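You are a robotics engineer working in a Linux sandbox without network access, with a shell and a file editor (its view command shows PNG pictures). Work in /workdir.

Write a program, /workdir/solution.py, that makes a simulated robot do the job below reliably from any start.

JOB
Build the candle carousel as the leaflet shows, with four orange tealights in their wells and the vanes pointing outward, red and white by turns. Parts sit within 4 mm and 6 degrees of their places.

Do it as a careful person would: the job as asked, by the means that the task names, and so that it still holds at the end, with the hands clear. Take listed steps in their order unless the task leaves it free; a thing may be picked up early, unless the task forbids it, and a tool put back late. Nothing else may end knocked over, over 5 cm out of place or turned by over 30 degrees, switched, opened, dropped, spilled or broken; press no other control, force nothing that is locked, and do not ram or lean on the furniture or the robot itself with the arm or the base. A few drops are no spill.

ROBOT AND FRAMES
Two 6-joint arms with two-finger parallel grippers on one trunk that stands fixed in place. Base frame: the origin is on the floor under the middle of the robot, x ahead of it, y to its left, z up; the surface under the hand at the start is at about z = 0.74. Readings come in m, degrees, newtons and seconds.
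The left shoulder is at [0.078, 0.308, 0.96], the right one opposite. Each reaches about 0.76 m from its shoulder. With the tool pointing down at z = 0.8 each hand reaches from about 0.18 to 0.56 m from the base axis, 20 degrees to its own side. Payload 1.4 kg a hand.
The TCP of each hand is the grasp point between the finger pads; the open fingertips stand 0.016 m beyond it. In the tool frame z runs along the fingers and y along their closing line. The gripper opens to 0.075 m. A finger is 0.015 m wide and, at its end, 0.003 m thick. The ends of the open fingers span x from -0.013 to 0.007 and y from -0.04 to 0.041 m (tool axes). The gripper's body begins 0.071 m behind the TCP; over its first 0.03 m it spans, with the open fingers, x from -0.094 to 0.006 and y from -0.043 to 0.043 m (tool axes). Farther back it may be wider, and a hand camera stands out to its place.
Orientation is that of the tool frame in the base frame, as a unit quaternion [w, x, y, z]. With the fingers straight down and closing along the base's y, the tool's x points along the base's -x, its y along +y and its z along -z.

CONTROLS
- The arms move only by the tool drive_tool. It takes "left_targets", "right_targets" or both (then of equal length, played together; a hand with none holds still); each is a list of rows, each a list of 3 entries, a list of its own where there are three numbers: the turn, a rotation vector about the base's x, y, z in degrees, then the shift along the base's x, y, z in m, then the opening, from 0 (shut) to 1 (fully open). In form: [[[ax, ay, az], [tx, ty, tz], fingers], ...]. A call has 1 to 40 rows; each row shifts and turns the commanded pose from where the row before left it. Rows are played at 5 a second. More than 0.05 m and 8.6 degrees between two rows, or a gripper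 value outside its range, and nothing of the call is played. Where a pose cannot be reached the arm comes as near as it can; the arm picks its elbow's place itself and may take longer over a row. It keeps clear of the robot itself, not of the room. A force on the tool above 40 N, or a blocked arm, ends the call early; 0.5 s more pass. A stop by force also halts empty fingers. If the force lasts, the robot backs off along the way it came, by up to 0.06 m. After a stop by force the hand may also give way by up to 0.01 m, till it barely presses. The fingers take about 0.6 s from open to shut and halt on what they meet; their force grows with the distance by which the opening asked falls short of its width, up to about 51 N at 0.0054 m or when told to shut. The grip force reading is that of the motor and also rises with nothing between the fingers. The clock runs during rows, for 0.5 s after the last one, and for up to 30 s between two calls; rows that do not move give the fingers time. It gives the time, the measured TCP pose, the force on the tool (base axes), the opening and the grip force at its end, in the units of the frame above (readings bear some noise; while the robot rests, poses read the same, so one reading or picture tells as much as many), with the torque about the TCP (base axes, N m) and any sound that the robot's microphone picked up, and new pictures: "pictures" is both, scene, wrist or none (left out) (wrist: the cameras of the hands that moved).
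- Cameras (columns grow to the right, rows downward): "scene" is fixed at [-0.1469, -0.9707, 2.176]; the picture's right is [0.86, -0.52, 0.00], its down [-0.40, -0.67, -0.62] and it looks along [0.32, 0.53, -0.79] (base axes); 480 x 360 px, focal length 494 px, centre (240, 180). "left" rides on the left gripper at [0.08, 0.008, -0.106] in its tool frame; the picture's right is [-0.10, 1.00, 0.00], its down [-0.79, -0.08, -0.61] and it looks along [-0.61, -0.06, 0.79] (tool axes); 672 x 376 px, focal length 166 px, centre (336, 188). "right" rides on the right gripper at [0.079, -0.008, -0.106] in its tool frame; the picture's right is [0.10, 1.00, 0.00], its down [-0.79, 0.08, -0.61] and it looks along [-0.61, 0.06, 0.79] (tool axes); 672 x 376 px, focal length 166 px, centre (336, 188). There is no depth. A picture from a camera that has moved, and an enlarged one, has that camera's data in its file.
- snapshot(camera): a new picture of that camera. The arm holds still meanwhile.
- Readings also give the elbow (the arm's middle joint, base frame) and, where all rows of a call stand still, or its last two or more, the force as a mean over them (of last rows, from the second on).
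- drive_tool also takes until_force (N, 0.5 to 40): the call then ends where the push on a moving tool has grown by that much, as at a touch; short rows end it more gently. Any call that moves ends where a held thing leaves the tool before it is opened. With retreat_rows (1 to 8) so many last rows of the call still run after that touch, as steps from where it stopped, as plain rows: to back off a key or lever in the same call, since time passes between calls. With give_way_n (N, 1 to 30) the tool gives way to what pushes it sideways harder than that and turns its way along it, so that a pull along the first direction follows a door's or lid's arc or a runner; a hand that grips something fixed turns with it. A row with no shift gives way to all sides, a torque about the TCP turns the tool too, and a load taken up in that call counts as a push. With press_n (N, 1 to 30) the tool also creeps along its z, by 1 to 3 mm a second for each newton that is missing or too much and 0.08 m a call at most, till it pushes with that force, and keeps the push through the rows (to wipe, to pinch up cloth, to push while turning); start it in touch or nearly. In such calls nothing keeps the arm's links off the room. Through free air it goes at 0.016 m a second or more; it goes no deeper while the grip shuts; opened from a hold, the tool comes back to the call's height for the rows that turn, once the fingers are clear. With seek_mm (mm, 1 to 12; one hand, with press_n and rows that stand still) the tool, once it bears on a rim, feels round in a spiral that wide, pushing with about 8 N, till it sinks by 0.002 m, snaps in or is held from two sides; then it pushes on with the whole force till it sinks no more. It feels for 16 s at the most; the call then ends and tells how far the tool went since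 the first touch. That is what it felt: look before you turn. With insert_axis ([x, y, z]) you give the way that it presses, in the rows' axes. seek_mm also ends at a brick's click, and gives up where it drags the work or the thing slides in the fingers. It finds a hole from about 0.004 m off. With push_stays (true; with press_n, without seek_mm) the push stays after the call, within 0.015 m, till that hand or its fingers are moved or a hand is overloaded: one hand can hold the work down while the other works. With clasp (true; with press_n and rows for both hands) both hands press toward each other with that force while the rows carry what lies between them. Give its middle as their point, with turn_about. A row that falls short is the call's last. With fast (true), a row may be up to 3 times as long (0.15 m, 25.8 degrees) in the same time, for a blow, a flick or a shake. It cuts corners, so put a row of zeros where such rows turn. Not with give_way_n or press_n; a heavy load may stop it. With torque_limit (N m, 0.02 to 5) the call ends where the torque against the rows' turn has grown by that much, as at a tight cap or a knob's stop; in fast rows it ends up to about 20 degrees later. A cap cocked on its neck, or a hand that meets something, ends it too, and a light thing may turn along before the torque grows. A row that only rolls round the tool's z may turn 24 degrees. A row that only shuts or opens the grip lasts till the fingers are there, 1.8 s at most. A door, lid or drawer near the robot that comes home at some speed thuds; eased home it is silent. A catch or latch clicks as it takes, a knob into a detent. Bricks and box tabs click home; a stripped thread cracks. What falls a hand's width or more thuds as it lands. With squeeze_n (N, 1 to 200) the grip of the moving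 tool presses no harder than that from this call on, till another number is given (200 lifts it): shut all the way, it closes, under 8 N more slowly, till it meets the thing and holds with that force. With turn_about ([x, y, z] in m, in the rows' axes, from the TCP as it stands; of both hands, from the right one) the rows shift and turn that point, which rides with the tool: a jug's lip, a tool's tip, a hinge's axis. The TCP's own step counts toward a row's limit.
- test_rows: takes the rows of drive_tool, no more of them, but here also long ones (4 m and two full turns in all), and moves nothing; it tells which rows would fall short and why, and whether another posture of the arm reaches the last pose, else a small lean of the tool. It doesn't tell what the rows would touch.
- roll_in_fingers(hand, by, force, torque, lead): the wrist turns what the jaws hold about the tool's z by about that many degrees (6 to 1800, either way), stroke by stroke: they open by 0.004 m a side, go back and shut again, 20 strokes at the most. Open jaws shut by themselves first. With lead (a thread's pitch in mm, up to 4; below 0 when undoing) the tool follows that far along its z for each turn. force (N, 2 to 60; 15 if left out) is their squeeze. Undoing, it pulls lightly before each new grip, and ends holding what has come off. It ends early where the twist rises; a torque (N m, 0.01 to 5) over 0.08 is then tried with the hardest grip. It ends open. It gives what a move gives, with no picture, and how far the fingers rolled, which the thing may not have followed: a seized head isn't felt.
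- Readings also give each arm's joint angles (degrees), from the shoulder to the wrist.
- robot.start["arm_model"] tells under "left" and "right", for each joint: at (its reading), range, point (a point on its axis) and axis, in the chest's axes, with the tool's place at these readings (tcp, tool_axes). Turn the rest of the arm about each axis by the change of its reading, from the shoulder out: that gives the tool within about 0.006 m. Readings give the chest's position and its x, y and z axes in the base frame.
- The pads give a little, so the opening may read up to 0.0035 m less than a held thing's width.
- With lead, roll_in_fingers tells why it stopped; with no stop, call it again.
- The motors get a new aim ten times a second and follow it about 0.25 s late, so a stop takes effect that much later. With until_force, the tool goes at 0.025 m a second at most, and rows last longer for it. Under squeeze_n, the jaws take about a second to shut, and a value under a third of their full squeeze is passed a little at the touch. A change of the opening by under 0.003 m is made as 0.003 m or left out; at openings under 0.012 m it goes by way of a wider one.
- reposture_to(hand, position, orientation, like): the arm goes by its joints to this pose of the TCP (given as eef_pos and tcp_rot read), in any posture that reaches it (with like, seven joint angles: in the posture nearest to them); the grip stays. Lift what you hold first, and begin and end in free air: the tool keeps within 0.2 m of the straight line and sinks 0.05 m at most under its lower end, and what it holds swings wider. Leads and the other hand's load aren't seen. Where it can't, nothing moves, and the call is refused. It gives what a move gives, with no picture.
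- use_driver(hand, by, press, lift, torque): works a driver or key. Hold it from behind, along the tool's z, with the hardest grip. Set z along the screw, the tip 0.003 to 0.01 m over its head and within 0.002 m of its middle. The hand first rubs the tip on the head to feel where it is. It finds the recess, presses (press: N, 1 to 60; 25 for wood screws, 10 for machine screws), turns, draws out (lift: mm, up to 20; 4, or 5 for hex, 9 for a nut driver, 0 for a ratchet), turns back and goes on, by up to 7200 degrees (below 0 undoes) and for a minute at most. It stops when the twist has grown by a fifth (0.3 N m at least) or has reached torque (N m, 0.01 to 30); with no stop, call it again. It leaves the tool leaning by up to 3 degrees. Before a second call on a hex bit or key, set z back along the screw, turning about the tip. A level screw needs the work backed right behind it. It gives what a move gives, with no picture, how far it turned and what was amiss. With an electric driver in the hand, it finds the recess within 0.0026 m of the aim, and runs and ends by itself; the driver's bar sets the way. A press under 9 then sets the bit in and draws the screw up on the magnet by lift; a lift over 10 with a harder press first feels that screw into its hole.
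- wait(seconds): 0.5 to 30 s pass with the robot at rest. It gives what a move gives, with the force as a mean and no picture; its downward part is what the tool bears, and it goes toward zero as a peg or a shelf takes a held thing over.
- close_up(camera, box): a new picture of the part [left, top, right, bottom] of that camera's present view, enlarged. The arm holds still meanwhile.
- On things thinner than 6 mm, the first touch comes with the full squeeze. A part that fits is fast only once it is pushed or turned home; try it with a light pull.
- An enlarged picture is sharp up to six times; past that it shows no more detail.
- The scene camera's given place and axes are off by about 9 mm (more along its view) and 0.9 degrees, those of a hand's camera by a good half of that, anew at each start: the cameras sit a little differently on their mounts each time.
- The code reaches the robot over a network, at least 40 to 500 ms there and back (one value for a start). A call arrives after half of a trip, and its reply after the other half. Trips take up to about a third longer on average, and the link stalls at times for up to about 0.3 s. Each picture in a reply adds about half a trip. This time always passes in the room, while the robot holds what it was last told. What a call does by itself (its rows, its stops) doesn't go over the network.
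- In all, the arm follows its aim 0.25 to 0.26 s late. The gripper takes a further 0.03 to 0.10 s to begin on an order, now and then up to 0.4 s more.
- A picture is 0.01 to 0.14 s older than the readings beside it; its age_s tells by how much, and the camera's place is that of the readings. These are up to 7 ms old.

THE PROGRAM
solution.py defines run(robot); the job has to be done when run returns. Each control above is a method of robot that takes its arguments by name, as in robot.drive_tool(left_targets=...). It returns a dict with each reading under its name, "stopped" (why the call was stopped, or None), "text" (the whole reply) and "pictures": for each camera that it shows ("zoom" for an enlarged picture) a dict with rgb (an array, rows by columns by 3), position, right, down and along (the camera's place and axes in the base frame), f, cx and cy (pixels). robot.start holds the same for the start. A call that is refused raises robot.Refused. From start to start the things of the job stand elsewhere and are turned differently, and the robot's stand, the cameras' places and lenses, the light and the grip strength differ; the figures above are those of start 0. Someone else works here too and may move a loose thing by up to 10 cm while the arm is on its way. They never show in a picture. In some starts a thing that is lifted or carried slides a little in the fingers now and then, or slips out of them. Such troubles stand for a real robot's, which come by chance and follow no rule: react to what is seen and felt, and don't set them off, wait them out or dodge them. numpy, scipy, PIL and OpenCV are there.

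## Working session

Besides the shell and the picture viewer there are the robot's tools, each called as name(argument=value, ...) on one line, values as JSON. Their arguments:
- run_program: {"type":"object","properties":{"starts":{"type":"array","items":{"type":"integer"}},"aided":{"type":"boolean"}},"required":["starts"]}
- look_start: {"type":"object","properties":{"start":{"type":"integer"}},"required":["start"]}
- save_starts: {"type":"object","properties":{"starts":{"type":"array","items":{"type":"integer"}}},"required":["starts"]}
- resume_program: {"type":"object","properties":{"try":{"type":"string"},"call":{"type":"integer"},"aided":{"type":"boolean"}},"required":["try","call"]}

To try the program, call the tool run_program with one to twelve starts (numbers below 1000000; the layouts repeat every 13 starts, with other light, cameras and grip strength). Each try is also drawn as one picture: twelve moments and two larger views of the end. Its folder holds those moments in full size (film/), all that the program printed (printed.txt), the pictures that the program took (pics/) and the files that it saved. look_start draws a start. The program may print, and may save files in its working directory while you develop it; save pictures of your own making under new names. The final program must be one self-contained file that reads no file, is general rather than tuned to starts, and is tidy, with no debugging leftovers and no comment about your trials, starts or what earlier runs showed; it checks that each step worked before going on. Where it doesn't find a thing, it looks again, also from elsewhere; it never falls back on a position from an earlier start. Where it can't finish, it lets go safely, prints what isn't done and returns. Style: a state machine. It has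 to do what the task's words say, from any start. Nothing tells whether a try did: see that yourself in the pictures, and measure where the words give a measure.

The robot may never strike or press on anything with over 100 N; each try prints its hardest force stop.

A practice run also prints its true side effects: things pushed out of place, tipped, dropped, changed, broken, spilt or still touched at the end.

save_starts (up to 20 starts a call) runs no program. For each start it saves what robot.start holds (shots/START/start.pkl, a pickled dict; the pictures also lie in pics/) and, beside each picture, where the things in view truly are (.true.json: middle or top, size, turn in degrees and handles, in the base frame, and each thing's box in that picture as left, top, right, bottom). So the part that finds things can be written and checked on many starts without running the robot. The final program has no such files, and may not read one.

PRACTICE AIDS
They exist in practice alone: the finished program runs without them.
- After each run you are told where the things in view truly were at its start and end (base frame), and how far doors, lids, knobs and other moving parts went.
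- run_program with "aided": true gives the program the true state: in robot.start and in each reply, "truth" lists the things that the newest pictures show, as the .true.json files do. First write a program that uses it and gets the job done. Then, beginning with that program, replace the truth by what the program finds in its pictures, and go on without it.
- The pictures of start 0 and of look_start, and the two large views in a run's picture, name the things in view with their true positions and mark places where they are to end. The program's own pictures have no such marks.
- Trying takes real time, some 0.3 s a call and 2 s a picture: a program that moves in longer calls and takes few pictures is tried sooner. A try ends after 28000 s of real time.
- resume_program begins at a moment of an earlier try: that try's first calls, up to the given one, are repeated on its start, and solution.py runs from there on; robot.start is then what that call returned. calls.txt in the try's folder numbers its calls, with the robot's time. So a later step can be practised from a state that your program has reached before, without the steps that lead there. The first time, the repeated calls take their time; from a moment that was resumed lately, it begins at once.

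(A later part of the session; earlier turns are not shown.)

```bash
cd /workdir && ls && wc -l src/*.py && cat src/f_arm.py
```

```text
build.py
dev.py
exp
nt.sh
pics
py
rp.py
runs
shots
solution.py
src
start0
tmp
tools_montage.py
   186 src/a_geom.py
   156 src/b_shapes.py
   241 src/c_sight.py
    73 src/d_grips.py
   151 src/d_parts.py
   115 src/e_belief.py
   254 src/f_arm.py
   208 src/g_scene.py
   403 src/h_plan.py
   349 src/i_skills.py
   274 src/j_job.py
  2410 total


# ---------------------------------------------------------------- arms

OPEN, FINGERTIP = 0.075, 0.016
STANDOFF, HOVER = 0.035, 0.022
JOINT_SETS = [list(s) for n in range(7) for s in itertools.combinations(range(6), n)]


@functools.lru_cache(maxsize=None)
def jaws_shape(opening):
    """Both fingers in the tool frame; the opening is in mm."""
    s = Shape()
    stations = [(16, -5, 0, 2.65), (1.7, -17.6, 0, 5.2), (-10.9, -29.1, 0.75, 7.4), (-26, -42.6, 1.6, 13.7),
                (-36, -53, 2.2, 17.9), (-50, -90, 3.1, 23.7)]
    for side in (1, -1):
        rings = [[(x, side * (opening / 2 + y), z) for x, y in ((6, inner), (back, inner), (back, outer), (6, outer))]
                 for z, back, inner, outer in stations]
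        for a, b in zip(rings, rings[1:]):
            s.prism(a, b, 'dark', lambda p, q: p[2] == q[2] == 16 or (p[2] != q[2] and (q[2] > -40 or p[0] > 0)))
        s.box((-94, side * opening / 2, -70), (6, side * (opening / 2 + 28), -50), None)
    return s.done()


def jaws(width):
    return jaws_shape(round(width / MM))


def palm_shape():
    """The rail, the camera's rod and the camera."""
    s = Shape(3)
    s.box((-94, -45, -101), (6, 45, -70), None)
    s.box((-20, -13, -114), (45, 13, -98), None)
    s.box((45, -23, -124), (99, 23, -89), None)
    return s.done()


PALM = palm_shape()


class Arm(Node):
    """One arm. As a frame it is the tool, where it truly is; q are the true joint angles."""

    # The filter's flaws per joint: offset, sag under the load, play, and what is left over.
    FLAWS = np.array([[1.0, 1.0, 1.2, 2.5, 2.5, 2.5], [0, 0.08, 0.1, 0.5, 0.7, 0],
                      [0.04, 0.05, 0.05, 0.04, 0.04, 0.05], [0.13, 0.17, 0.25, 0.35, 0.25, 0.3]]) * RAD
    USUAL = np.array([[0] * 6, [0, 0.05, 0, 0.3, 0.4, 0], [-0.14, -0.05, -0.03, -0.04, -0.06, 0], [0] * 6]) * RAD
    # How far the aim has to lead a joint before it moves up or down against its friction: unloaded, and per N m.
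    FRICTION = np.array([[0.57, 0.39, 0.36, 1.03, 1.25, 0.84], [-0.51, -0.35, -0.82, -1.13, -1.19, -0.86]]) * RAD
    BINDING = np.array([[0, 0.12, 0.12, 0.37, 0, 0], [0, -0.2, -0.11, -0.2, 0, 0]]) * RAD
    SCATTER = np.array([0.08, 0.09, 0.15, 0.13, 0.08, 0.1]) * RAD
    SPAN = np.array([[-110, -70, 24, -90, 14, -120], [110, 120, 160, 90, 166, 120]]) * RAD
    RADII = np.array([0.045] * 4 + [0.04] * 5 + [0.042, 0.04, 0.04, 0.034, 0.034])

    def __init__(self, robot, side, belief):
        self.robot, self.side, self.sign, self.belief = robot, side, 1 if side == 'left' else -1, belief
        start = robot.start
        self.chain = Chain(start['arm_model'][side], pose(np.array(start['chest axes']).T, start['chest position']))
        self.shoulder = self.chain.points[0]
        lever = carry(-self.shoulder)
        self.parent = Node(belief, np.eye(4), None, lever @ doubt([1.5, 1.5, 5], [0.4, 0.7, 0.05]) @ lever.T)
        self.flaws = self.USUAL.copy()
        self.slot = belief.enrol(self, np.diag(self.FLAWS.ravel() ** 2))
        self.mount = pose(frame([-0.609, -0.06 * self.sign, 0.791], [-0.097 * self.sign, 0.9953, 0]),
                          [0.0798, 0.008 * self.sign, -0.1061])
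        self.camera = Node(belief, self.mount, self, doubt([5, 3.5, 5], 0.6))
        self.motors, self.play = None, np.zeros(6)
        self.read(start)
        self.aim, self.opening, self.friction = self.motors.copy(), 1.0, self.FRICTION.copy()
        self.leaning = np.zeros(6)
        self.cast, self.held, self.grip = np.zeros(2), None, None

    @property
    def load(self):
        return self.held and (self.held.shape, self.held.local)

    def absorb(self, step):
        self.flaws += step.reshape(4, 6)
        self.place()

    def place(self):
        self.q = self.motors + (self.flaws * self.weights).sum(0)
        self.local, self.J = self.chain.jacobian(self.q)
        self.low = np.maximum(self.chain.low, self.SPAN[0]) + self.flaws[0]
        self.high = np.minimum(self.chain.high, self.SPAN[1]) + self.flaws[0]

    def own_jacobian(self):
        return np.hstack([self.J * w for w in self.weights])

    def loads(self, q):
        """The torque of the arm's own weight at each joint."""
        T, P, A = self.chain.links(q)
        places = np.array([P[0], *((P[1:4] + P[2:5]) / 2), P[5], apply(T, (-0.044, 0, -0.09))])
        beyond = np.triu(np.ones((6, 6))) * [0, 1.24, 0.85, 0.46, 0.35, 0.6]
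        levers = beyond @ places - beyond.sum(1)[:, None] * P
        return 9.81 * (levers[:, 0] * A[:, 1] - levers[:, 1] * A[:, 0])

    def follow(self, T, q):
        """Takes in where the motors are, from the tool's pose as read and rough joint angles."""
        guess, J = self.chain.jacobian(q)
        trust = np.repeat([1e4, 1e3], 3)
        q = q + np.linalg.lstsq(np.vstack([J * trust[:, None], np.eye(6) * 1.5e3]),
                                np.r_[gap(guess, T) * trust, np.zeros(6)], rcond=None)[0]
        if self.motors is not None:
            moved = q - self.motors
            self.play = np.clip(self.play + moved / (0.15 * RAD) * (np.abs(moved) > 0.05 * RAD), -1, 1)
            keep = np.exp(-((np.abs(moved) + 0.3 * np.abs(moved).max()) / (25 * RAD)) ** 1.3)
            self.flaws[3] *= keep
            self.unsettle(keep)
        self.motors, self.weights = q, np.array([np.ones(6), self.loads(q), self.play, np.ones(6)])
        self.place()

    def unsettle(self, keep):
        self.belief.fade(slice(self.slot.stop - 6, self.slot.stop), keep, np.diag((1 - keep ** 2) * self.FLAWS[3] ** 2))

    def read(self, reply):
        self.width = reply[self.side + '_gripper_width']
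        self.follow(from_reading(reply[self.side + '_eef_pos'], reply[self.side + '_tcp_rot']),
                    np.array(reply[self.side + '_joint angles'])[Chain.JOINTS] * RAD)

    def pose_at(self, q):
        return self.parent.T @ self.chain.forward(q)

    def balls(self, q):
        """The tool's pose, and the middles of balls that cover the links."""
        T, P, A = self.chain.links(q)
        motor = unit(P[4] - P[5] - (P[4] - P[5]) @ A[5] * A[5])
        middles = [*np.linspace(P[1], P[2], 5)[1:], *np.linspace(P[2], P[3], 6)[1:], P[4] + 0.025 * motor, P[4],
                   (P[3] + P[5]) / 2, P[5] - 0.01 * T[:3, 2], P[5] + 0.02 * T[:3, 2]]
        return self.parent.T @ T, apply(self.parent.T, middles)

    def solve(self, T):
        """Joint angles for one pose or many, and how far they are from their ends and from awkward postures."""
        q = self.chain.inverse(inv(self.parent.T) @ T)
        return q, np.nan_to_num(np.minimum(q - self.low, self.high - q).min(-1), nan=-1.0)

    def lens(self, T=None):
        whole = self.robot.start['pictures'][self.side]
        C = self.camera.T if T is None else T @ self.camera.local
        return Lens(C, whole['f'], whole['rgb'].shape[1::-1], (whole['cx'], whole['cy']))

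    def view(self, picture):
        C = pose(frame(picture['along'], picture['right']), picture['position'])
        self.follow(C @ inv(self.mount), self.motors)
        return View(picture, self.camera.T, self.cast)

    def look(self, points, border=0.008):
        """A picture that shows the points as large as is of use."""
        lens = self.lens()
        uv, depth = lens.project(np.atleast_2d(points))
        scale = lens.f / np.maximum(depth, 0.03)
        low = np.clip(uv - border * scale[:, None], 0, lens.size).min(0)
        high = np.clip(uv + border * scale[:, None], 0, lens.size).max(0)
        half = lens.size / 2 * min(1, max(*((high - low) / lens.size), 1 / 6, 0.2 * MM * scale.mean()))
        centre = np.clip((low + high) / 2, half, lens.size - half)
        box = [int(round(x)) for x in (*(centre - half), *(centre + half))]
        return self.view(self.robot.close_up(camera=self.side, box=box)['pictures']['zoom'])

    def drive(self, aims, **options):
        """Plays the motors' aims, in rows that are short enough."""
        rows, T = [], self.chain.forward(self.aim)
        for aim in aims:
            step = gap(T, self.chain.forward(aim))
            count = int(max(np.linalg.norm(step[:3]) / 0.044, np.linalg.norm(step[3:]) / (7.6 * RAD))) + 1
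            for q in np.linspace(self.aim, aim, count + 1)[1:]:
                last, T = T, self.chain.forward(q)
                step = gap(last, T)
                rows.append([(step[3:] / RAD).tolist(), step[:3].tolist(), self.opening])
            self.aim = aim
        for first in range(0, len(rows), 40):
            reply = self.robot.drive_tool(**{self.side + '_targets': rows[first:first + 40]}, **options)
            self.read(reply)
            if reply['stopped']:
                self.aim = self.motors.copy()
                raise Setback(f'the {self.side} arm was stopped: {reply["stopped"]}')

    def lead(self, way, q):
        """How far the aim has to lead the joints for them to move that way (1 or -1), or to stay put (0)."""
        up, down = self.friction + self.BINDING * np.abs(self.loads(q))
        return (up + down) / 2 + way * (up - down) / 2

    def motor_step(self, q):
        return q - self.q - self.flaws[1] * (self.loads(q) - self.weights[1])

    def move(self, path, pace=0.04):
        """Runs through the joint angles of path, each joint led by its friction; pace is in m a row."""
        goals = [self.motors] + [self.motors + self.motor_step(q) for q in path]
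        steps = [gap(self.chain.forward(a), self.chain.forward(b)) for a, b in zip(goals, goals[1:])]
        marks = np.cumsum([0] + [max(np.linalg.norm(s[:3]), 0.33 * np.linalg.norm(s[3:]), 1e-6) for s in steps])
        times = np.linspace(0, 1, int(1.35 * marks[-1] / pace) + 3)
        times = marks[-1] * (0.3 * times + 0.7 * times ** 2 * (3 - 2 * times))
        ways = np.diff(goals, axis=0)
        ways = np.sign(ways) * (np.abs(ways) > 0.04 * RAD)
        aims = [np.array([np.interp(t, marks, column) for column in np.transpose(goals)]) for t in times]
        aims = [q + self.lead(ways[min(np.searchsorted(marks, t, 'right'), len(ways)) - 1], q) for t, q in zip(times, aims)]
        self.leaning = np.zeros(6)
        self.drive(aims + [aims[-1]] * 3 + [goals[-1] + self.lead(0, goals[-1])])
        note('move', self.side, (goals[-1] - goals[0]) / RAD, (self.motors - goals[-1]) / RAD)
        miss = np.clip(goals[-1] - self.motors, -0.6 * RAD, 0.6 * RAD) * (np.abs(goals[-1] - goals[0]) > 1 * RAD)
        self.friction += 0.2 * miss * (ways[-1] == [[1], [-1]])
        self.friction = np.clip(self.friction, self.FRICTION - 0.6 * RAD, self.FRICTION + 0.6 * RAD)

    def relax(self):
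        """Aims each joint where it is, so that the arm neither creeps nor presses on anything."""
        self.leaning = np.zeros(6)
        self.drive([self.motors + self.lead(0, self.q)] * 2)

    def fingers(self, width, squeeze=10):
        self.opening = min(1.0, width / OPEN)
        self.drive([self.aim] * (3 if width else 7), squeeze_n=squeeze)

    def glide(self, T, pace=0.008, wholly=True):
        """Goes straight to the pose T; if not wholly, then as far as the arm can."""
        step = gap(self.T, T)
        count = int(np.linalg.norm(step[:3]) / 0.009) + 1
        q, room = self.solve(np.array([nudged(self.T, step * (k + 1) / count) for k in range(count)]))
        reached = np.minimum.accumulate(room) > -1 * RAD
        if not reached[-1 if wholly else 0] or (wholly and room[-1] < 0.5 * RAD):
            raise Setback(f'the {self.side} arm cannot reach')
        self.move(list(q[reached]), pace)

    def withdraw(self):
        """Draws the fingers back along themselves."""
        self.glide(backed(self.T, STANDOFF), wholly=False)

    def best_step(self, point, step, weights):
        """Joint steps for a small step of a point of the hand; weights @ error tells how much an error matters.
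        A joint that is left stuck stays exact, so only those move that gain more than they scatter."""
        J = weights @ carry(point - self.T[:3, 3]) @ np.kron(np.eye(2), self.parent.T[:3, :3]) @ self.J
        want, options = weights @ step, []
        scatter = self.SCATTER / (1, 1, math.sin(self.q[2] / 2), 1, 1, 1)
        for joints in JOINT_SETS:
            A, dq = J[:, joints], np.zeros(6)
            dq[joints] = np.linalg.solve(A.T @ A + 300 * np.eye(len(joints)), A.T @ want)
            cost = ((J @ dq - want) ** 2).sum() + ((A * scatter[joints]) ** 2).sum() + 0.3 * len(joints)
            outside = (np.minimum(self.q + dq - self.low, self.high - self.q - dq)[joints] < 0).any()
            options.append((cost + 1e3 * outside, joints, dq))
        return min(options, key=lambda option: option[0])[2]

    def nudge(self, point, step, weights):
        """Takes such a step if it does any good. A joint is first led a little short; while it goes on the same way,
        it keeps leaning on its friction."""
        dq = self.best_step(point, step, weights)
        if not dq.any():
            return False
        way, q = np.sign(dq), self.q + dq
        note('before nudge', self)
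        dq = self.motor_step(q) * np.abs(way)
        going_on = (way == self.leaning) & (way != 0)
        aim = np.where(going_on, self.aim, self.motors + self.lead(way, q) - way * 0.15 * RAD) + dq
        self.drive(np.linspace(aim - dq, aim, int(np.linalg.norm(step[:3]) / 0.004) + 2)[1:])
        self.leaning = way
        note('nudge', dq / RAD, (self.motors - Dev.motors) / RAD, going_on * 1)
        return True
```

```bash
cd /workdir && cat src/h_plan.py
```

```text
# ---------------------------------------------------------------- keeping clear

TRANSIT, BULK = 0.012, 0.006
TRUNK = [block((-300, -400, 500), (110, 400, 925)), block((-150, -110, 900), (90, 110, 1500))]
UNSURVEYED = block((100, -900, 700), (900, 900, 915), 30)
YONDER = [block((-50, -600, 0), (500, -115, 70), 20), block((-500, 600, 0), (500, 800, 700), 30),
          block((180, -250, 0), (500, 300, 300), 20)]


class Room:
    """What an arm has to keep clear of. partner gives the other arm's joints and opening, if it counts.
    A load is a shape with its pose in the tool frame."""

    def __init__(self, scene, arm, partner=None, skip=None):
        self.arm, self.balls = arm, np.zeros((0, 3))
        things = [t for t in scene.things if t.known and t is not skip and t is not arm.held]
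        if not partner:
            things = [t for t in things if t is not scene.other(arm).held]
        solids = [(t.shape, t.T, BULK * (t.kind is LEAFLET)) for t in things] + [(s, np.eye(4), BULK) for s in TRUNK]
        if not scene.surveyed:
            solids.append((UNSURVEYED, np.eye(4), BULK))
        if partner:
            T, self.balls = scene.other(arm).balls(partner[0])
            solids += [(jaws(partner[1]), T, 0.001), (PALM, T, BULK)]
        self.sure = len(solids)
        leaflet, board = scene.of_kind(LEAFLET)[0], scene.of_kind(VANE_BOARD)[0]
        for zone, beside in zip(YONDER, (board, scene.base, None if leaflet.known else scene.base)):
            if beside and beside.known:
                solids.append((zone, pose(None, [*beside.T[:2, 3], TABLE]), 0))
        self.solids, self.inverses = solids, [inv(T) for _, T, _ in solids]
        self.middles = np.array([apply(T, shape.middle) for shape, T, _ in solids])
        self.radii = np.array([shape.radius + extra for shape, _, extra in solids])

    def near(self, points, reach, count):
        far = np.linalg.norm(self.middles[:count, None] - points, axis=2).min(1)
        return np.flatnonzero(far < self.radii[:count] + reach)

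    def slack(self, q, width, load=None, enough=0.025):
        """How far the arm is from touching anything; bulky parts are to stay a little farther off."""
        T, balls = self.arm.balls(q)
        least = min(enough, (balls[:, 2] - Arm.RADII).min() - TABLE - BULK)
        bodies = [(jaws(width), T, 0), (PALM, T, BULK)] + ([(load[0], T @ load[1], 0)] if load else [])
        for shape, B, extra in bodies:
            least = min(least, apply(B, shape.corners)[:, 2].min() - TABLE - extra)
            for others, radii in ((self.balls, Arm.RADII[:len(self.balls)]), (balls[:7], Arm.RADII[:7])):
                least = min(least, shape.distance(apply(inv(B), others), least + BULK, radii) - BULK)
            for i in self.near(apply(B, shape.middle), shape.radius + least + extra, None if extra else self.sure):
                other, O, more = self.solids[i]
                least = min(least, clearance(shape, B, other, O, least + extra + more) - extra - more)
        for i in self.near(balls, Arm.RADII.max() + least + BULK, None):
            least = min(least, self.solids[i][0].distance(apply(self.inverses[i], balls), least + BULK, Arm.RADII) - BULK)
        apart = np.linalg.norm(balls[:, None] - self.balls, axis=2) - Arm.RADII[:, None] - Arm.RADII[:len(self.balls)]
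        return min(least, apart.min(initial=1) - 2 * BULK)

    def free_line(self, A, B, width, margins, load=None):
        """Whether the tool can go straight from A to B; margins gives the slack needed at both ends (mm)."""
        step = gap(A, B)
        shares = np.linspace(0, 1, int(np.linalg.norm(step[:3]) / 0.012) + 2)
        q, room = self.arm.solve(np.array([nudged(A, s * step) for s in shares]))
        needs = np.interp(shares, (0, 1), margins) * MM
        return room.min() > 1.5 * RAD and all(self.slack(p, width, load, need + 1e-4) >= need for p, need in zip(q, needs))

    def waypoints(self, A, B):
        """Joint angles of poses by which the tool might get from A to B."""
        vias = [shifted(T, h * EZ) for T in (A, B) for h in (0.02, 0.05, 0.1, 0.16)] + [home_pose(self.arm)]
        vias += [backed(T, d) for T in (A, B) for d in (0.03, 0.07)]
        vias += [shifted(T, d * heading(k * math.pi / 3)) for T in (A, B) for d in (0.04, 0.1) for k in range(6)]
        middle = (A[:3, 3] + B[:3, 3]) / 2
        places = middle * (1, 1, 0) + RANDOM.uniform((-0.17, -0.15, 0.9), (0.05, 0.15, 1.13), (50, 3))
        q, room = self.arm.solve(np.concatenate([vias, poses(hand_turns(self.arm, middle, 50), places)]))
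        return q[room > 2 * RAD]

    def route(self, goal, width, load=None):
        """A free way to the joint angles goal, as the corners of a path; a narrow one only if no wide one is found."""
        arm = self.arm
        ends = [(arm.pose_at(q), self.slack(q, width, load)) for q in (arm.q, goal)]

        def spread(A, B):
            step = gap(A, B)
            return np.linalg.norm(step[:3]) + 0.15 * np.linalg.norm(step[3:])

        def spare(q, margin):
            T = arm.pose_at(q)
            slack = self.slack(q, width, load)
            return slack if slack >= min(margin, *(s - 0.001 + 12 * margin * spread(E, T) for E, s in ends)) else None

        def passable(a, b, margin):
            marks = [arm.pose_at(q) for q in np.linspace(a, b, 5)]
            length, s = sum(map(spread, marks, marks[1:])) + 1e-6, 0.0
            while s < 1:
                slack = spare(b + s * (a - b), margin)
                if slack is None:
                    return False
                s += max(0.005, slack - 0.004) / length
            return True

        for margin in (TRANSIT, 0.007, 0.004, 0.002):
            nodes = np.vstack([arm.q, goal, self.waypoints(ends[0][0], ends[1][0])])
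            usable = functools.lru_cache(maxsize=None)(lambda i: i == 1 or spare(nodes[i], margin) is not None)
            path = shortest_way(nodes, lambda i, j: usable(j) and passable(nodes[i], nodes[j], margin))
            if path:
                return path
        raise Setback(f'no free way for the {arm.side} arm')


def shortest_way(nodes, linked, tries=400):
    """The postures on the shortest way from the first of the nodes to the second, or None."""
    far = np.linalg.norm((nodes[:, None] - nodes) * (1, 1, 0.8, 0.5, 0.5, 0.3), axis=2) + 0.05
    ways, queue = {0: []}, [(far[0, j] + far[j, 1], far[0, j], j, 0) for j in range(1, len(nodes))]
    heapq.heapify(queue)
    while queue and tries and 1 not in ways:
        _, cost, i, before = heapq.heappop(queue)
        if i not in ways:
            tries -= 1
            if linked(before, i):
                ways[i] = ways[before] + [nodes[i]]
                for j in set(range(len(nodes))) - set(ways):
                    heapq.heappush(queue, (cost + far[i, j] + far[j, 1], cost + far[i, j], j, i))
    return ways.get(1)


def home_pose(arm):
    return pose(frame(-EZ, -heading(0.25 * arm.sign)) @ rot(-EY * 10 * RAD), (0.27, 0.36 * arm.sign, 1.03))


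def hand_turns(arm, point, count, low=(-15, -45, -100), high=(95, 45, 100)):
    """Random orientations of the tool near a point: leaning outward, leaning aside and rolled, in degrees."""
    angles = RANDOM.uniform(low, high, (count, 3)) * (-RAD, RAD, RAD)
    return frame(-EZ, (arm.shoulder - point) * (1, 1, 0)) @ Rotation.from_euler('YXZ', angles).as_matrix()


def strain(q, room):
    """How awkward postures are: near the joints' ends, stretched out, across the trunk or with the wrist bent aside."""
    cost = np.exp(-room / (7 * RAD)) * 2 + ((q[..., 4] - math.pi / 2) / (55 * RAD)) ** 2 + (q[..., 5] / (150 * RAD)) ** 2
    cost += (np.maximum(70 * RAD - q[..., 2], 0) / (35 * RAD)) ** 2 + (np.maximum(q[..., 0] - 40 * RAD, 0) / (25 * RAD)) ** 2
    return np.where(room > 4.5 * RAD, cost, np.inf)


# ---------------------------------------------------------------- where to look from

def vantage(scene, arm, point, distance, rate, sights, tries=30):
    """Joint angles from which the arm's camera sees the point. rate(ways, q) gives the cost of lines of sight;
    each sight is some points that are to show, and the thing to which they belong."""
    count, other = 4000, scene.other(arm)
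    R, lens = hand_turns(arm, point, count), arm.lens(np.eye(4))
    ways = np.einsum('nij,nj->ni', R, lens.rays(RANDOM.uniform((0.27, 0.14), (0.73, 0.4), (count, 2)) * lens.size))
    farther = RANDOM.uniform(1, 1.4, count)
    T = poses(R, point - ways * distance * farther[:, None] - R @ lens.eye)
    q, room = arm.solve(T)
    uv = lens.project((np.vstack([points[:12] for points, _ in sights]) - T[:, None, :3, 3]) @ R)[0]
    cost = np.nan_to_num(rate(ways, q) + 0.2 * np.linalg.norm(q - arm.q, axis=1)) + 0.3 * strain(q, room) + 0.6 * farther
    cost += 3 * (1 - lens.inside(uv, 5).mean(1)) + np.where(T[:, 2, 3] > TABLE + 0.1, 0, np.inf)
    space, found = Room(scene, arm, (other.q, other.width)), []
    for i in np.argsort(cost)[:600]:
        if cost[i] == np.inf or len(found) == tries or (found and cost[i] > min(found)[0]):
            break
        if space.slack(q[i], arm.width, arm.load, 0.016) > 0.015:
            found.append((cost[i] + 3 * max(hidden_share(scene, arm, T[i], space.balls, *sight) for sight in sights), i))
    if not found:
        raise Setback(f'the {arm.side} arm finds no place to look from')
    return q[min(found)[1]]


def hidden_share(scene, arm, T, balls, X, thing):
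    """How many of the points X of a thing would be hidden by others with the tool at T."""
    eye = arm.lens(T).eye
    rays = unit(X - eye)
    along = np.clip(rays @ (balls - eye).T, 0, np.linalg.norm(X - eye, axis=1)[:, None])
    hidden = (np.linalg.norm(eye + along[..., None] * rays[:, None] - balls, axis=2) < Arm.RADII).any(1)
    for shape, B in scene.blockers(thing, arm) + [(jaws(arm.width), T)]:
        hidden |= shape.hides(apply(inv(B), X), apply(inv(B), eye))
    return hidden.sum() / max(len(X), 1)


def from_above(elevation, others=(), apart=50, tried=()):
    """Rates lines of sight: they are to look down by about that many degrees, to differ from the others
    by the angle apart, and a little from those that were tried."""
    def rate(ways, q):
        cost = ((np.arcsin(-ways[:, 2]) / RAD - elevation) / 25) ** 2
        for other, least in [(way, apart) for way in others] + [(way, 30) for way in tried]:
            cost += 4 * (1 - np.minimum(np.arccos(np.abs(ways @ other).clip(0, 1)) / (least * RAD), 1)) ** 2
        return cost
    return rate


# ---------------------------------------------------------------- how to get a part to its seat

SPINS = np.array([pose(rot(EZ * a * RAD)) for a in range(0, 360, 10)])


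class Seat:
    """A place on a host. The part's tip (a height on its axis) goes in at the mouth by depth, if it is aimed to within
    leeway; it is let go when it has no more than fall to go. All are given in mm."""

    def __init__(self, kind, host, mouth, tip, depth, leeway, fall=0.0, turn=0.0):
        self.kind, self.host, self.part = kind, host, None
        self.tip, self.depth, self.leeway, self.fall = tip * MM * EZ, depth * MM, leeway, fall * MM
        self.local = pose(rot(EZ * turn), np.array(mouth) * MM - self.tip - self.depth * EZ)

    @property
    def T(self):
        return self.host.T @ self.local

    @property
    def mouth(self):
        return apply(self.T, self.tip + self.depth * EZ)

    def raised(self, height):
        return self.T @ pose(None, height * EZ)


def spins_of(kind):
    return SPINS[:1] if kind in VANES else SPINS


class Choices:
    """For each of some grips, the best of some poses of the part at which an arm can hold it, worked out when asked.
    clear(grip, j, T) tells whether pose number j, with the tool at T, is free."""

    def __init__(self, arm, grips, places, rise, clear, ease=0.0):
        self.grips, self.clear, self.found = grips, clear, {}
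        self.tools = places @ np.array([g.G for g in grips])[:, None]
        self.costs = np.maximum(*(strain(q, room + ease) for q, room in map(arm.solve, (self.tools, shifted(self.tools, rise * EZ)))))
        self.costs += np.array([g.cost for g in grips])[:, None]
        self.least = self.costs.min(1)

    def best(self, i):
        """The cost and the number of the pose for grip i; the cost is infinite if there is none."""
        if i not in self.found:
            order = [j for j in np.argsort(self.costs[i])[:24] if self.costs[i, j] < np.inf]
            free = ((self.costs[i, j], j) for j in order if self.clear(self.grips[i], j, self.tools[i, j]))
            self.found[i] = next(free, (np.inf, None))
        return self.found[i]

    def possible(self, count):
        """The numbers of the best grips that will do."""
        order = [i for i in np.argsort(self.least) if self.least[i] < np.inf]
        return list(itertools.islice((i for i in order if self.best(i)[0] < np.inf), count))


class Planner:
    """Finds the grips, and hand-overs if need be, by which one part gets to one of some seats."""

    def __init__(self, scene, part, shunned=()):
        self.scene, self.part, self.shunned = scene, part, shunned
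        self.grips, self.spins = grips_of(part.kind), spins_of(part.kind)
        self.rooms = {arm: Room(scene, arm, skip=part) for arm in scene.arms}
        self.starts = {arm: self.pickings(arm) for arm in scene.arms}
        self.places = self.endings = None

    def toward(self, seats):
        self.places = [(seat, spin) for seat in seats for spin in self.spins]
        self.endings = {arm: self.fittings(arm, self.grips) for arm in self.scene.arms}
        return self

    def fittings(self, arm, grips, ease=0):
        """The ways to fit the part; ease cuts the margins, for a grip that has turned out a little unlike its plan."""
        room, margins = Room(self.scene, arm, skip=self.part), (1 - ease, 1.5 - ease)

        def clear(grip, j, T):
            seat = self.places[j][0]
            hover = shifted(T, (seat.depth + HOVER) * seat.T[:3, 2])
            return (room.free_line(T, hover, grip.width + 0.004, margins)
                    and room.free_line(T, backed(T, STANDOFF), grip.loose, margins))

        choices = Choices(arm, grips, np.array([seat.raised(0.7 * seat.fall) @ spin for seat, spin in self.places]),
                          self.places[0][0].depth + HOVER, clear, ease * RAD)
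        choices.least[[not grip.good for grip in grips]] = np.inf
        return choices

    def pickings(self, arm):
        room = self.rooms[arm]

        def clear(grip, j, T):
            return (room.free_line(T, backed(T, STANDOFF), grip.wide, (1, 5))
                    and room.free_line(T, shifted(T, STANDOFF * EZ), grip.width, (1, 3)))

        choices = Choices(arm, self.grips, self.part.T @ self.spins, STANDOFF, clear)
        for G in self.shunned:
            alike = np.array([np.linalg.norm(gap(G, grip.G) / np.repeat([0.01, 0.35], 3)) < 1 for grip in self.grips])
            choices.least += 1.5 * alike
            choices.costs += 1.5 * alike[:, None]
        return choices

    def meeting(self, giver, held, grips):
        """The best way to pass the part from the grip held into one of the other arm's grips:
        (cost, the grip, the giver's tool pose), or None."""
        taker, count = self.scene.other(giver), 400
        grips = [g.turned(a * RAD) for g in grips for a in (range(0, 360, 20) if len(self.spins) > 1 else [0]) if not g.askew]
        grips = [g for g in grips if hands_apart(held, g)]
        if not grips:
            return None
        places = RANDOM.uniform((0.3, -0.17, 0.86), (0.45, 0.17, 1.06), (count, 3))
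        A = poses(hand_turns(giver, places.mean(0), count, (-10, -50, -110), (100, 50, 110)), places)
        B = (A @ inv(held.G))[:, None] @ np.array([g.G for g in grips])
        qa, room = giver.solve(A)
        qb, other_room = taker.solve(B)
        cost = (strain(qa, room) + 2 * (places[:, 2] - 0.86))[:, None] + strain(qb, other_room) + [g.cost for g in grips]
        for i, j in zip(*np.unravel_index(np.argsort(cost, None)[:60], cost.shape)):
            if cost[i, j] == np.inf:
                break
            grip = grips[j]
            if (self.rooms[giver].slack(qa[i], held.wide, (self.part.shape, inv(held.G))) > TRANSIT
                    and Room(self.scene, taker, (qa[i], held.width), self.part).free_line(
                        B[i, j], backed(B[i, j], STANDOFF), grip.wide, (1, 4))
                    and Room(self.scene, giver, (qb[i, j], grip.width), self.part).free_line(
                        A[i], backed(A[i], STANDOFF), held.loose, (0, 2))):
                return cost[i, j], grip, A[i]
        return None

    def hand_over(self, giver, held, depth):
        """A meeting from which the part can be fitted after depth hand-overs in all, or None."""
        taker = self.scene.other(giver)
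        if depth == 1:
            return self.meeting(giver, held, [self.grips[i] for i in self.endings[taker].possible(14)])
        grips = list(self.grips)
        for _ in range(6):
            first = self.meeting(giver, held, grips)
            if not first:
                break
            second = self.hand_over(taker, first[1], 1)
            if second:
                return first[0] + second[0], *first[1:]
            grips = [g for g in grips if np.abs(gap(g.G, first[1].source.G) / np.repeat([0.012, 0.4], 3)).max() > 1]
        return None

    def pick(self, depths=(0, 1, 2)):
        """The cost, the arm and the grip with which to take the part up, or None."""
        for depth in depths:
            options = []
            for arm, picks in self.starts.items():
                ends = self.endings[arm]
                if depth:
                    order = picks.possible(6 // depth)
                else:
                    order = [i for i in np.argsort(picks.least + ends.least) if picks.least[i] + ends.least[i] < np.inf]
                for i in order:
                    if not depth and options and picks.least[i] + ends.least[i] > min(o[0] for o in options):
                        break
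                    cost, j = picks.best(i)
                    if cost < np.inf:
                        grip = self.grips[i].turned(j * 10 * RAD)
                        rest = self.hand_over(arm, grip, depth) if depth else ends.best(i)
                        options += [(cost + rest[0], arm, grip)] if rest and rest[0] < np.inf else []
            if options:
                return min(options, key=lambda o: o[0])
        return None


def hands_apart(held, grip):
    """Whether a hand can come and take the grip while another has the grip held."""
    if grip.G[:3, 2] @ held.G[:3, 2] > 0.5:
        return False
    return (clearance(jaws(held.loose), held.G, jaws(grip.wide), grip.G, 0.004) > 0.003
            and clearance(PALM, held.G, PALM, grip.G, 0.016) > 0.015)


def swept(T, hub, turn):
    """The poses through which T passes as it is turned with the hub."""
    steps = np.linspace(0, turn, int(abs(turn) / (5 * RAD)) + 2)
    return steps, np.array([turn_about(hub.T[:3, 3], hub.T[:3, 2] * a) @ T for a in steps])


def fork_for(scene, hub, turn):
    """The arm, the seated vane and the grip with which the hub can be swung farthest toward the turn, and how far."""
    options = []
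    for arm, vane, grip in itertools.product(scene.arms, scene.of_kind(*VANES), grips_of(RED_VANE)):
        if vane.seat and grip.good:
            steps, tools = swept(vane.T @ grip.G, hub, turn)
            costs = np.maximum.accumulate(strain(*arm.solve(tools)))
            costs += grip.cost + 2.5 * np.abs(steps - turn)
            k = np.argmin(costs)
            if costs[k] < np.inf and abs(steps[k]) > 15 * RAD:
                options.append((costs[k], arm, vane, grip, steps[k]))
    for _, arm, vane, grip, reach in sorted(options, key=lambda option: option[0])[:150]:
        free = True
        for step in (0, reach, reach / 2):
            with hub.supposed_turned(step):
                T = vane.T @ grip.G
                free = free and Room(scene, arm, skip=vane).free_line(T, backed(T, STANDOFF), grip.loose, (2, 3))
        if free:
            return arm, vane, grip, reach
    raise Setback('no way is found to turn the hub')


def resting_place(scene, arm):
    """The tool's pose for laying the held part down on a free spot, as low and as upright as may be."""
    part, count, base = arm.held, 4000, scene.base.middle
    places = RANDOM.uniform((0.32, base[1] - 0.33, 0), (0.48, base[1] + 0.33, 0), (count, 3))
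    T = poses(hand_turns(arm, places.mean(0), count, (-15, -60, -120), (80, 60, 120)), places)
    upward = (T @ part.local)[:, 2]
    lowest = (upward[:, :3] @ part.shape.corners.T).min(1)
    T[:, 2, 3] = TABLE + RANDOM.choice((0.003, 0.012), count) - lowest - upward[:, 3]
    cost = strain(*arm.solve(T)) + 100 * (T[:, 2, 3] + upward[:, 3] + upward[:, :3] @ part.shape.middle)
    cost += 8 * np.arccos(upward[:, 2].clip(-1, 1)) * (part.kind in (TEALIGHT, TREE, HUB, *VANES))
    room = Room(scene, arm)
    for i in np.argsort(cost)[:1500]:
        if (cost[i] < np.inf and room.free_line(T[i], shifted(T[i], STANDOFF * EZ), arm.grip.wide, (2, 12), arm.load)
                and room.free_line(T[i], backed(T[i], STANDOFF), arm.grip.wide, (2, 4))):
            return T[i]
    raise Setback(f'no free spot is found for the {part.kind.name}')
```

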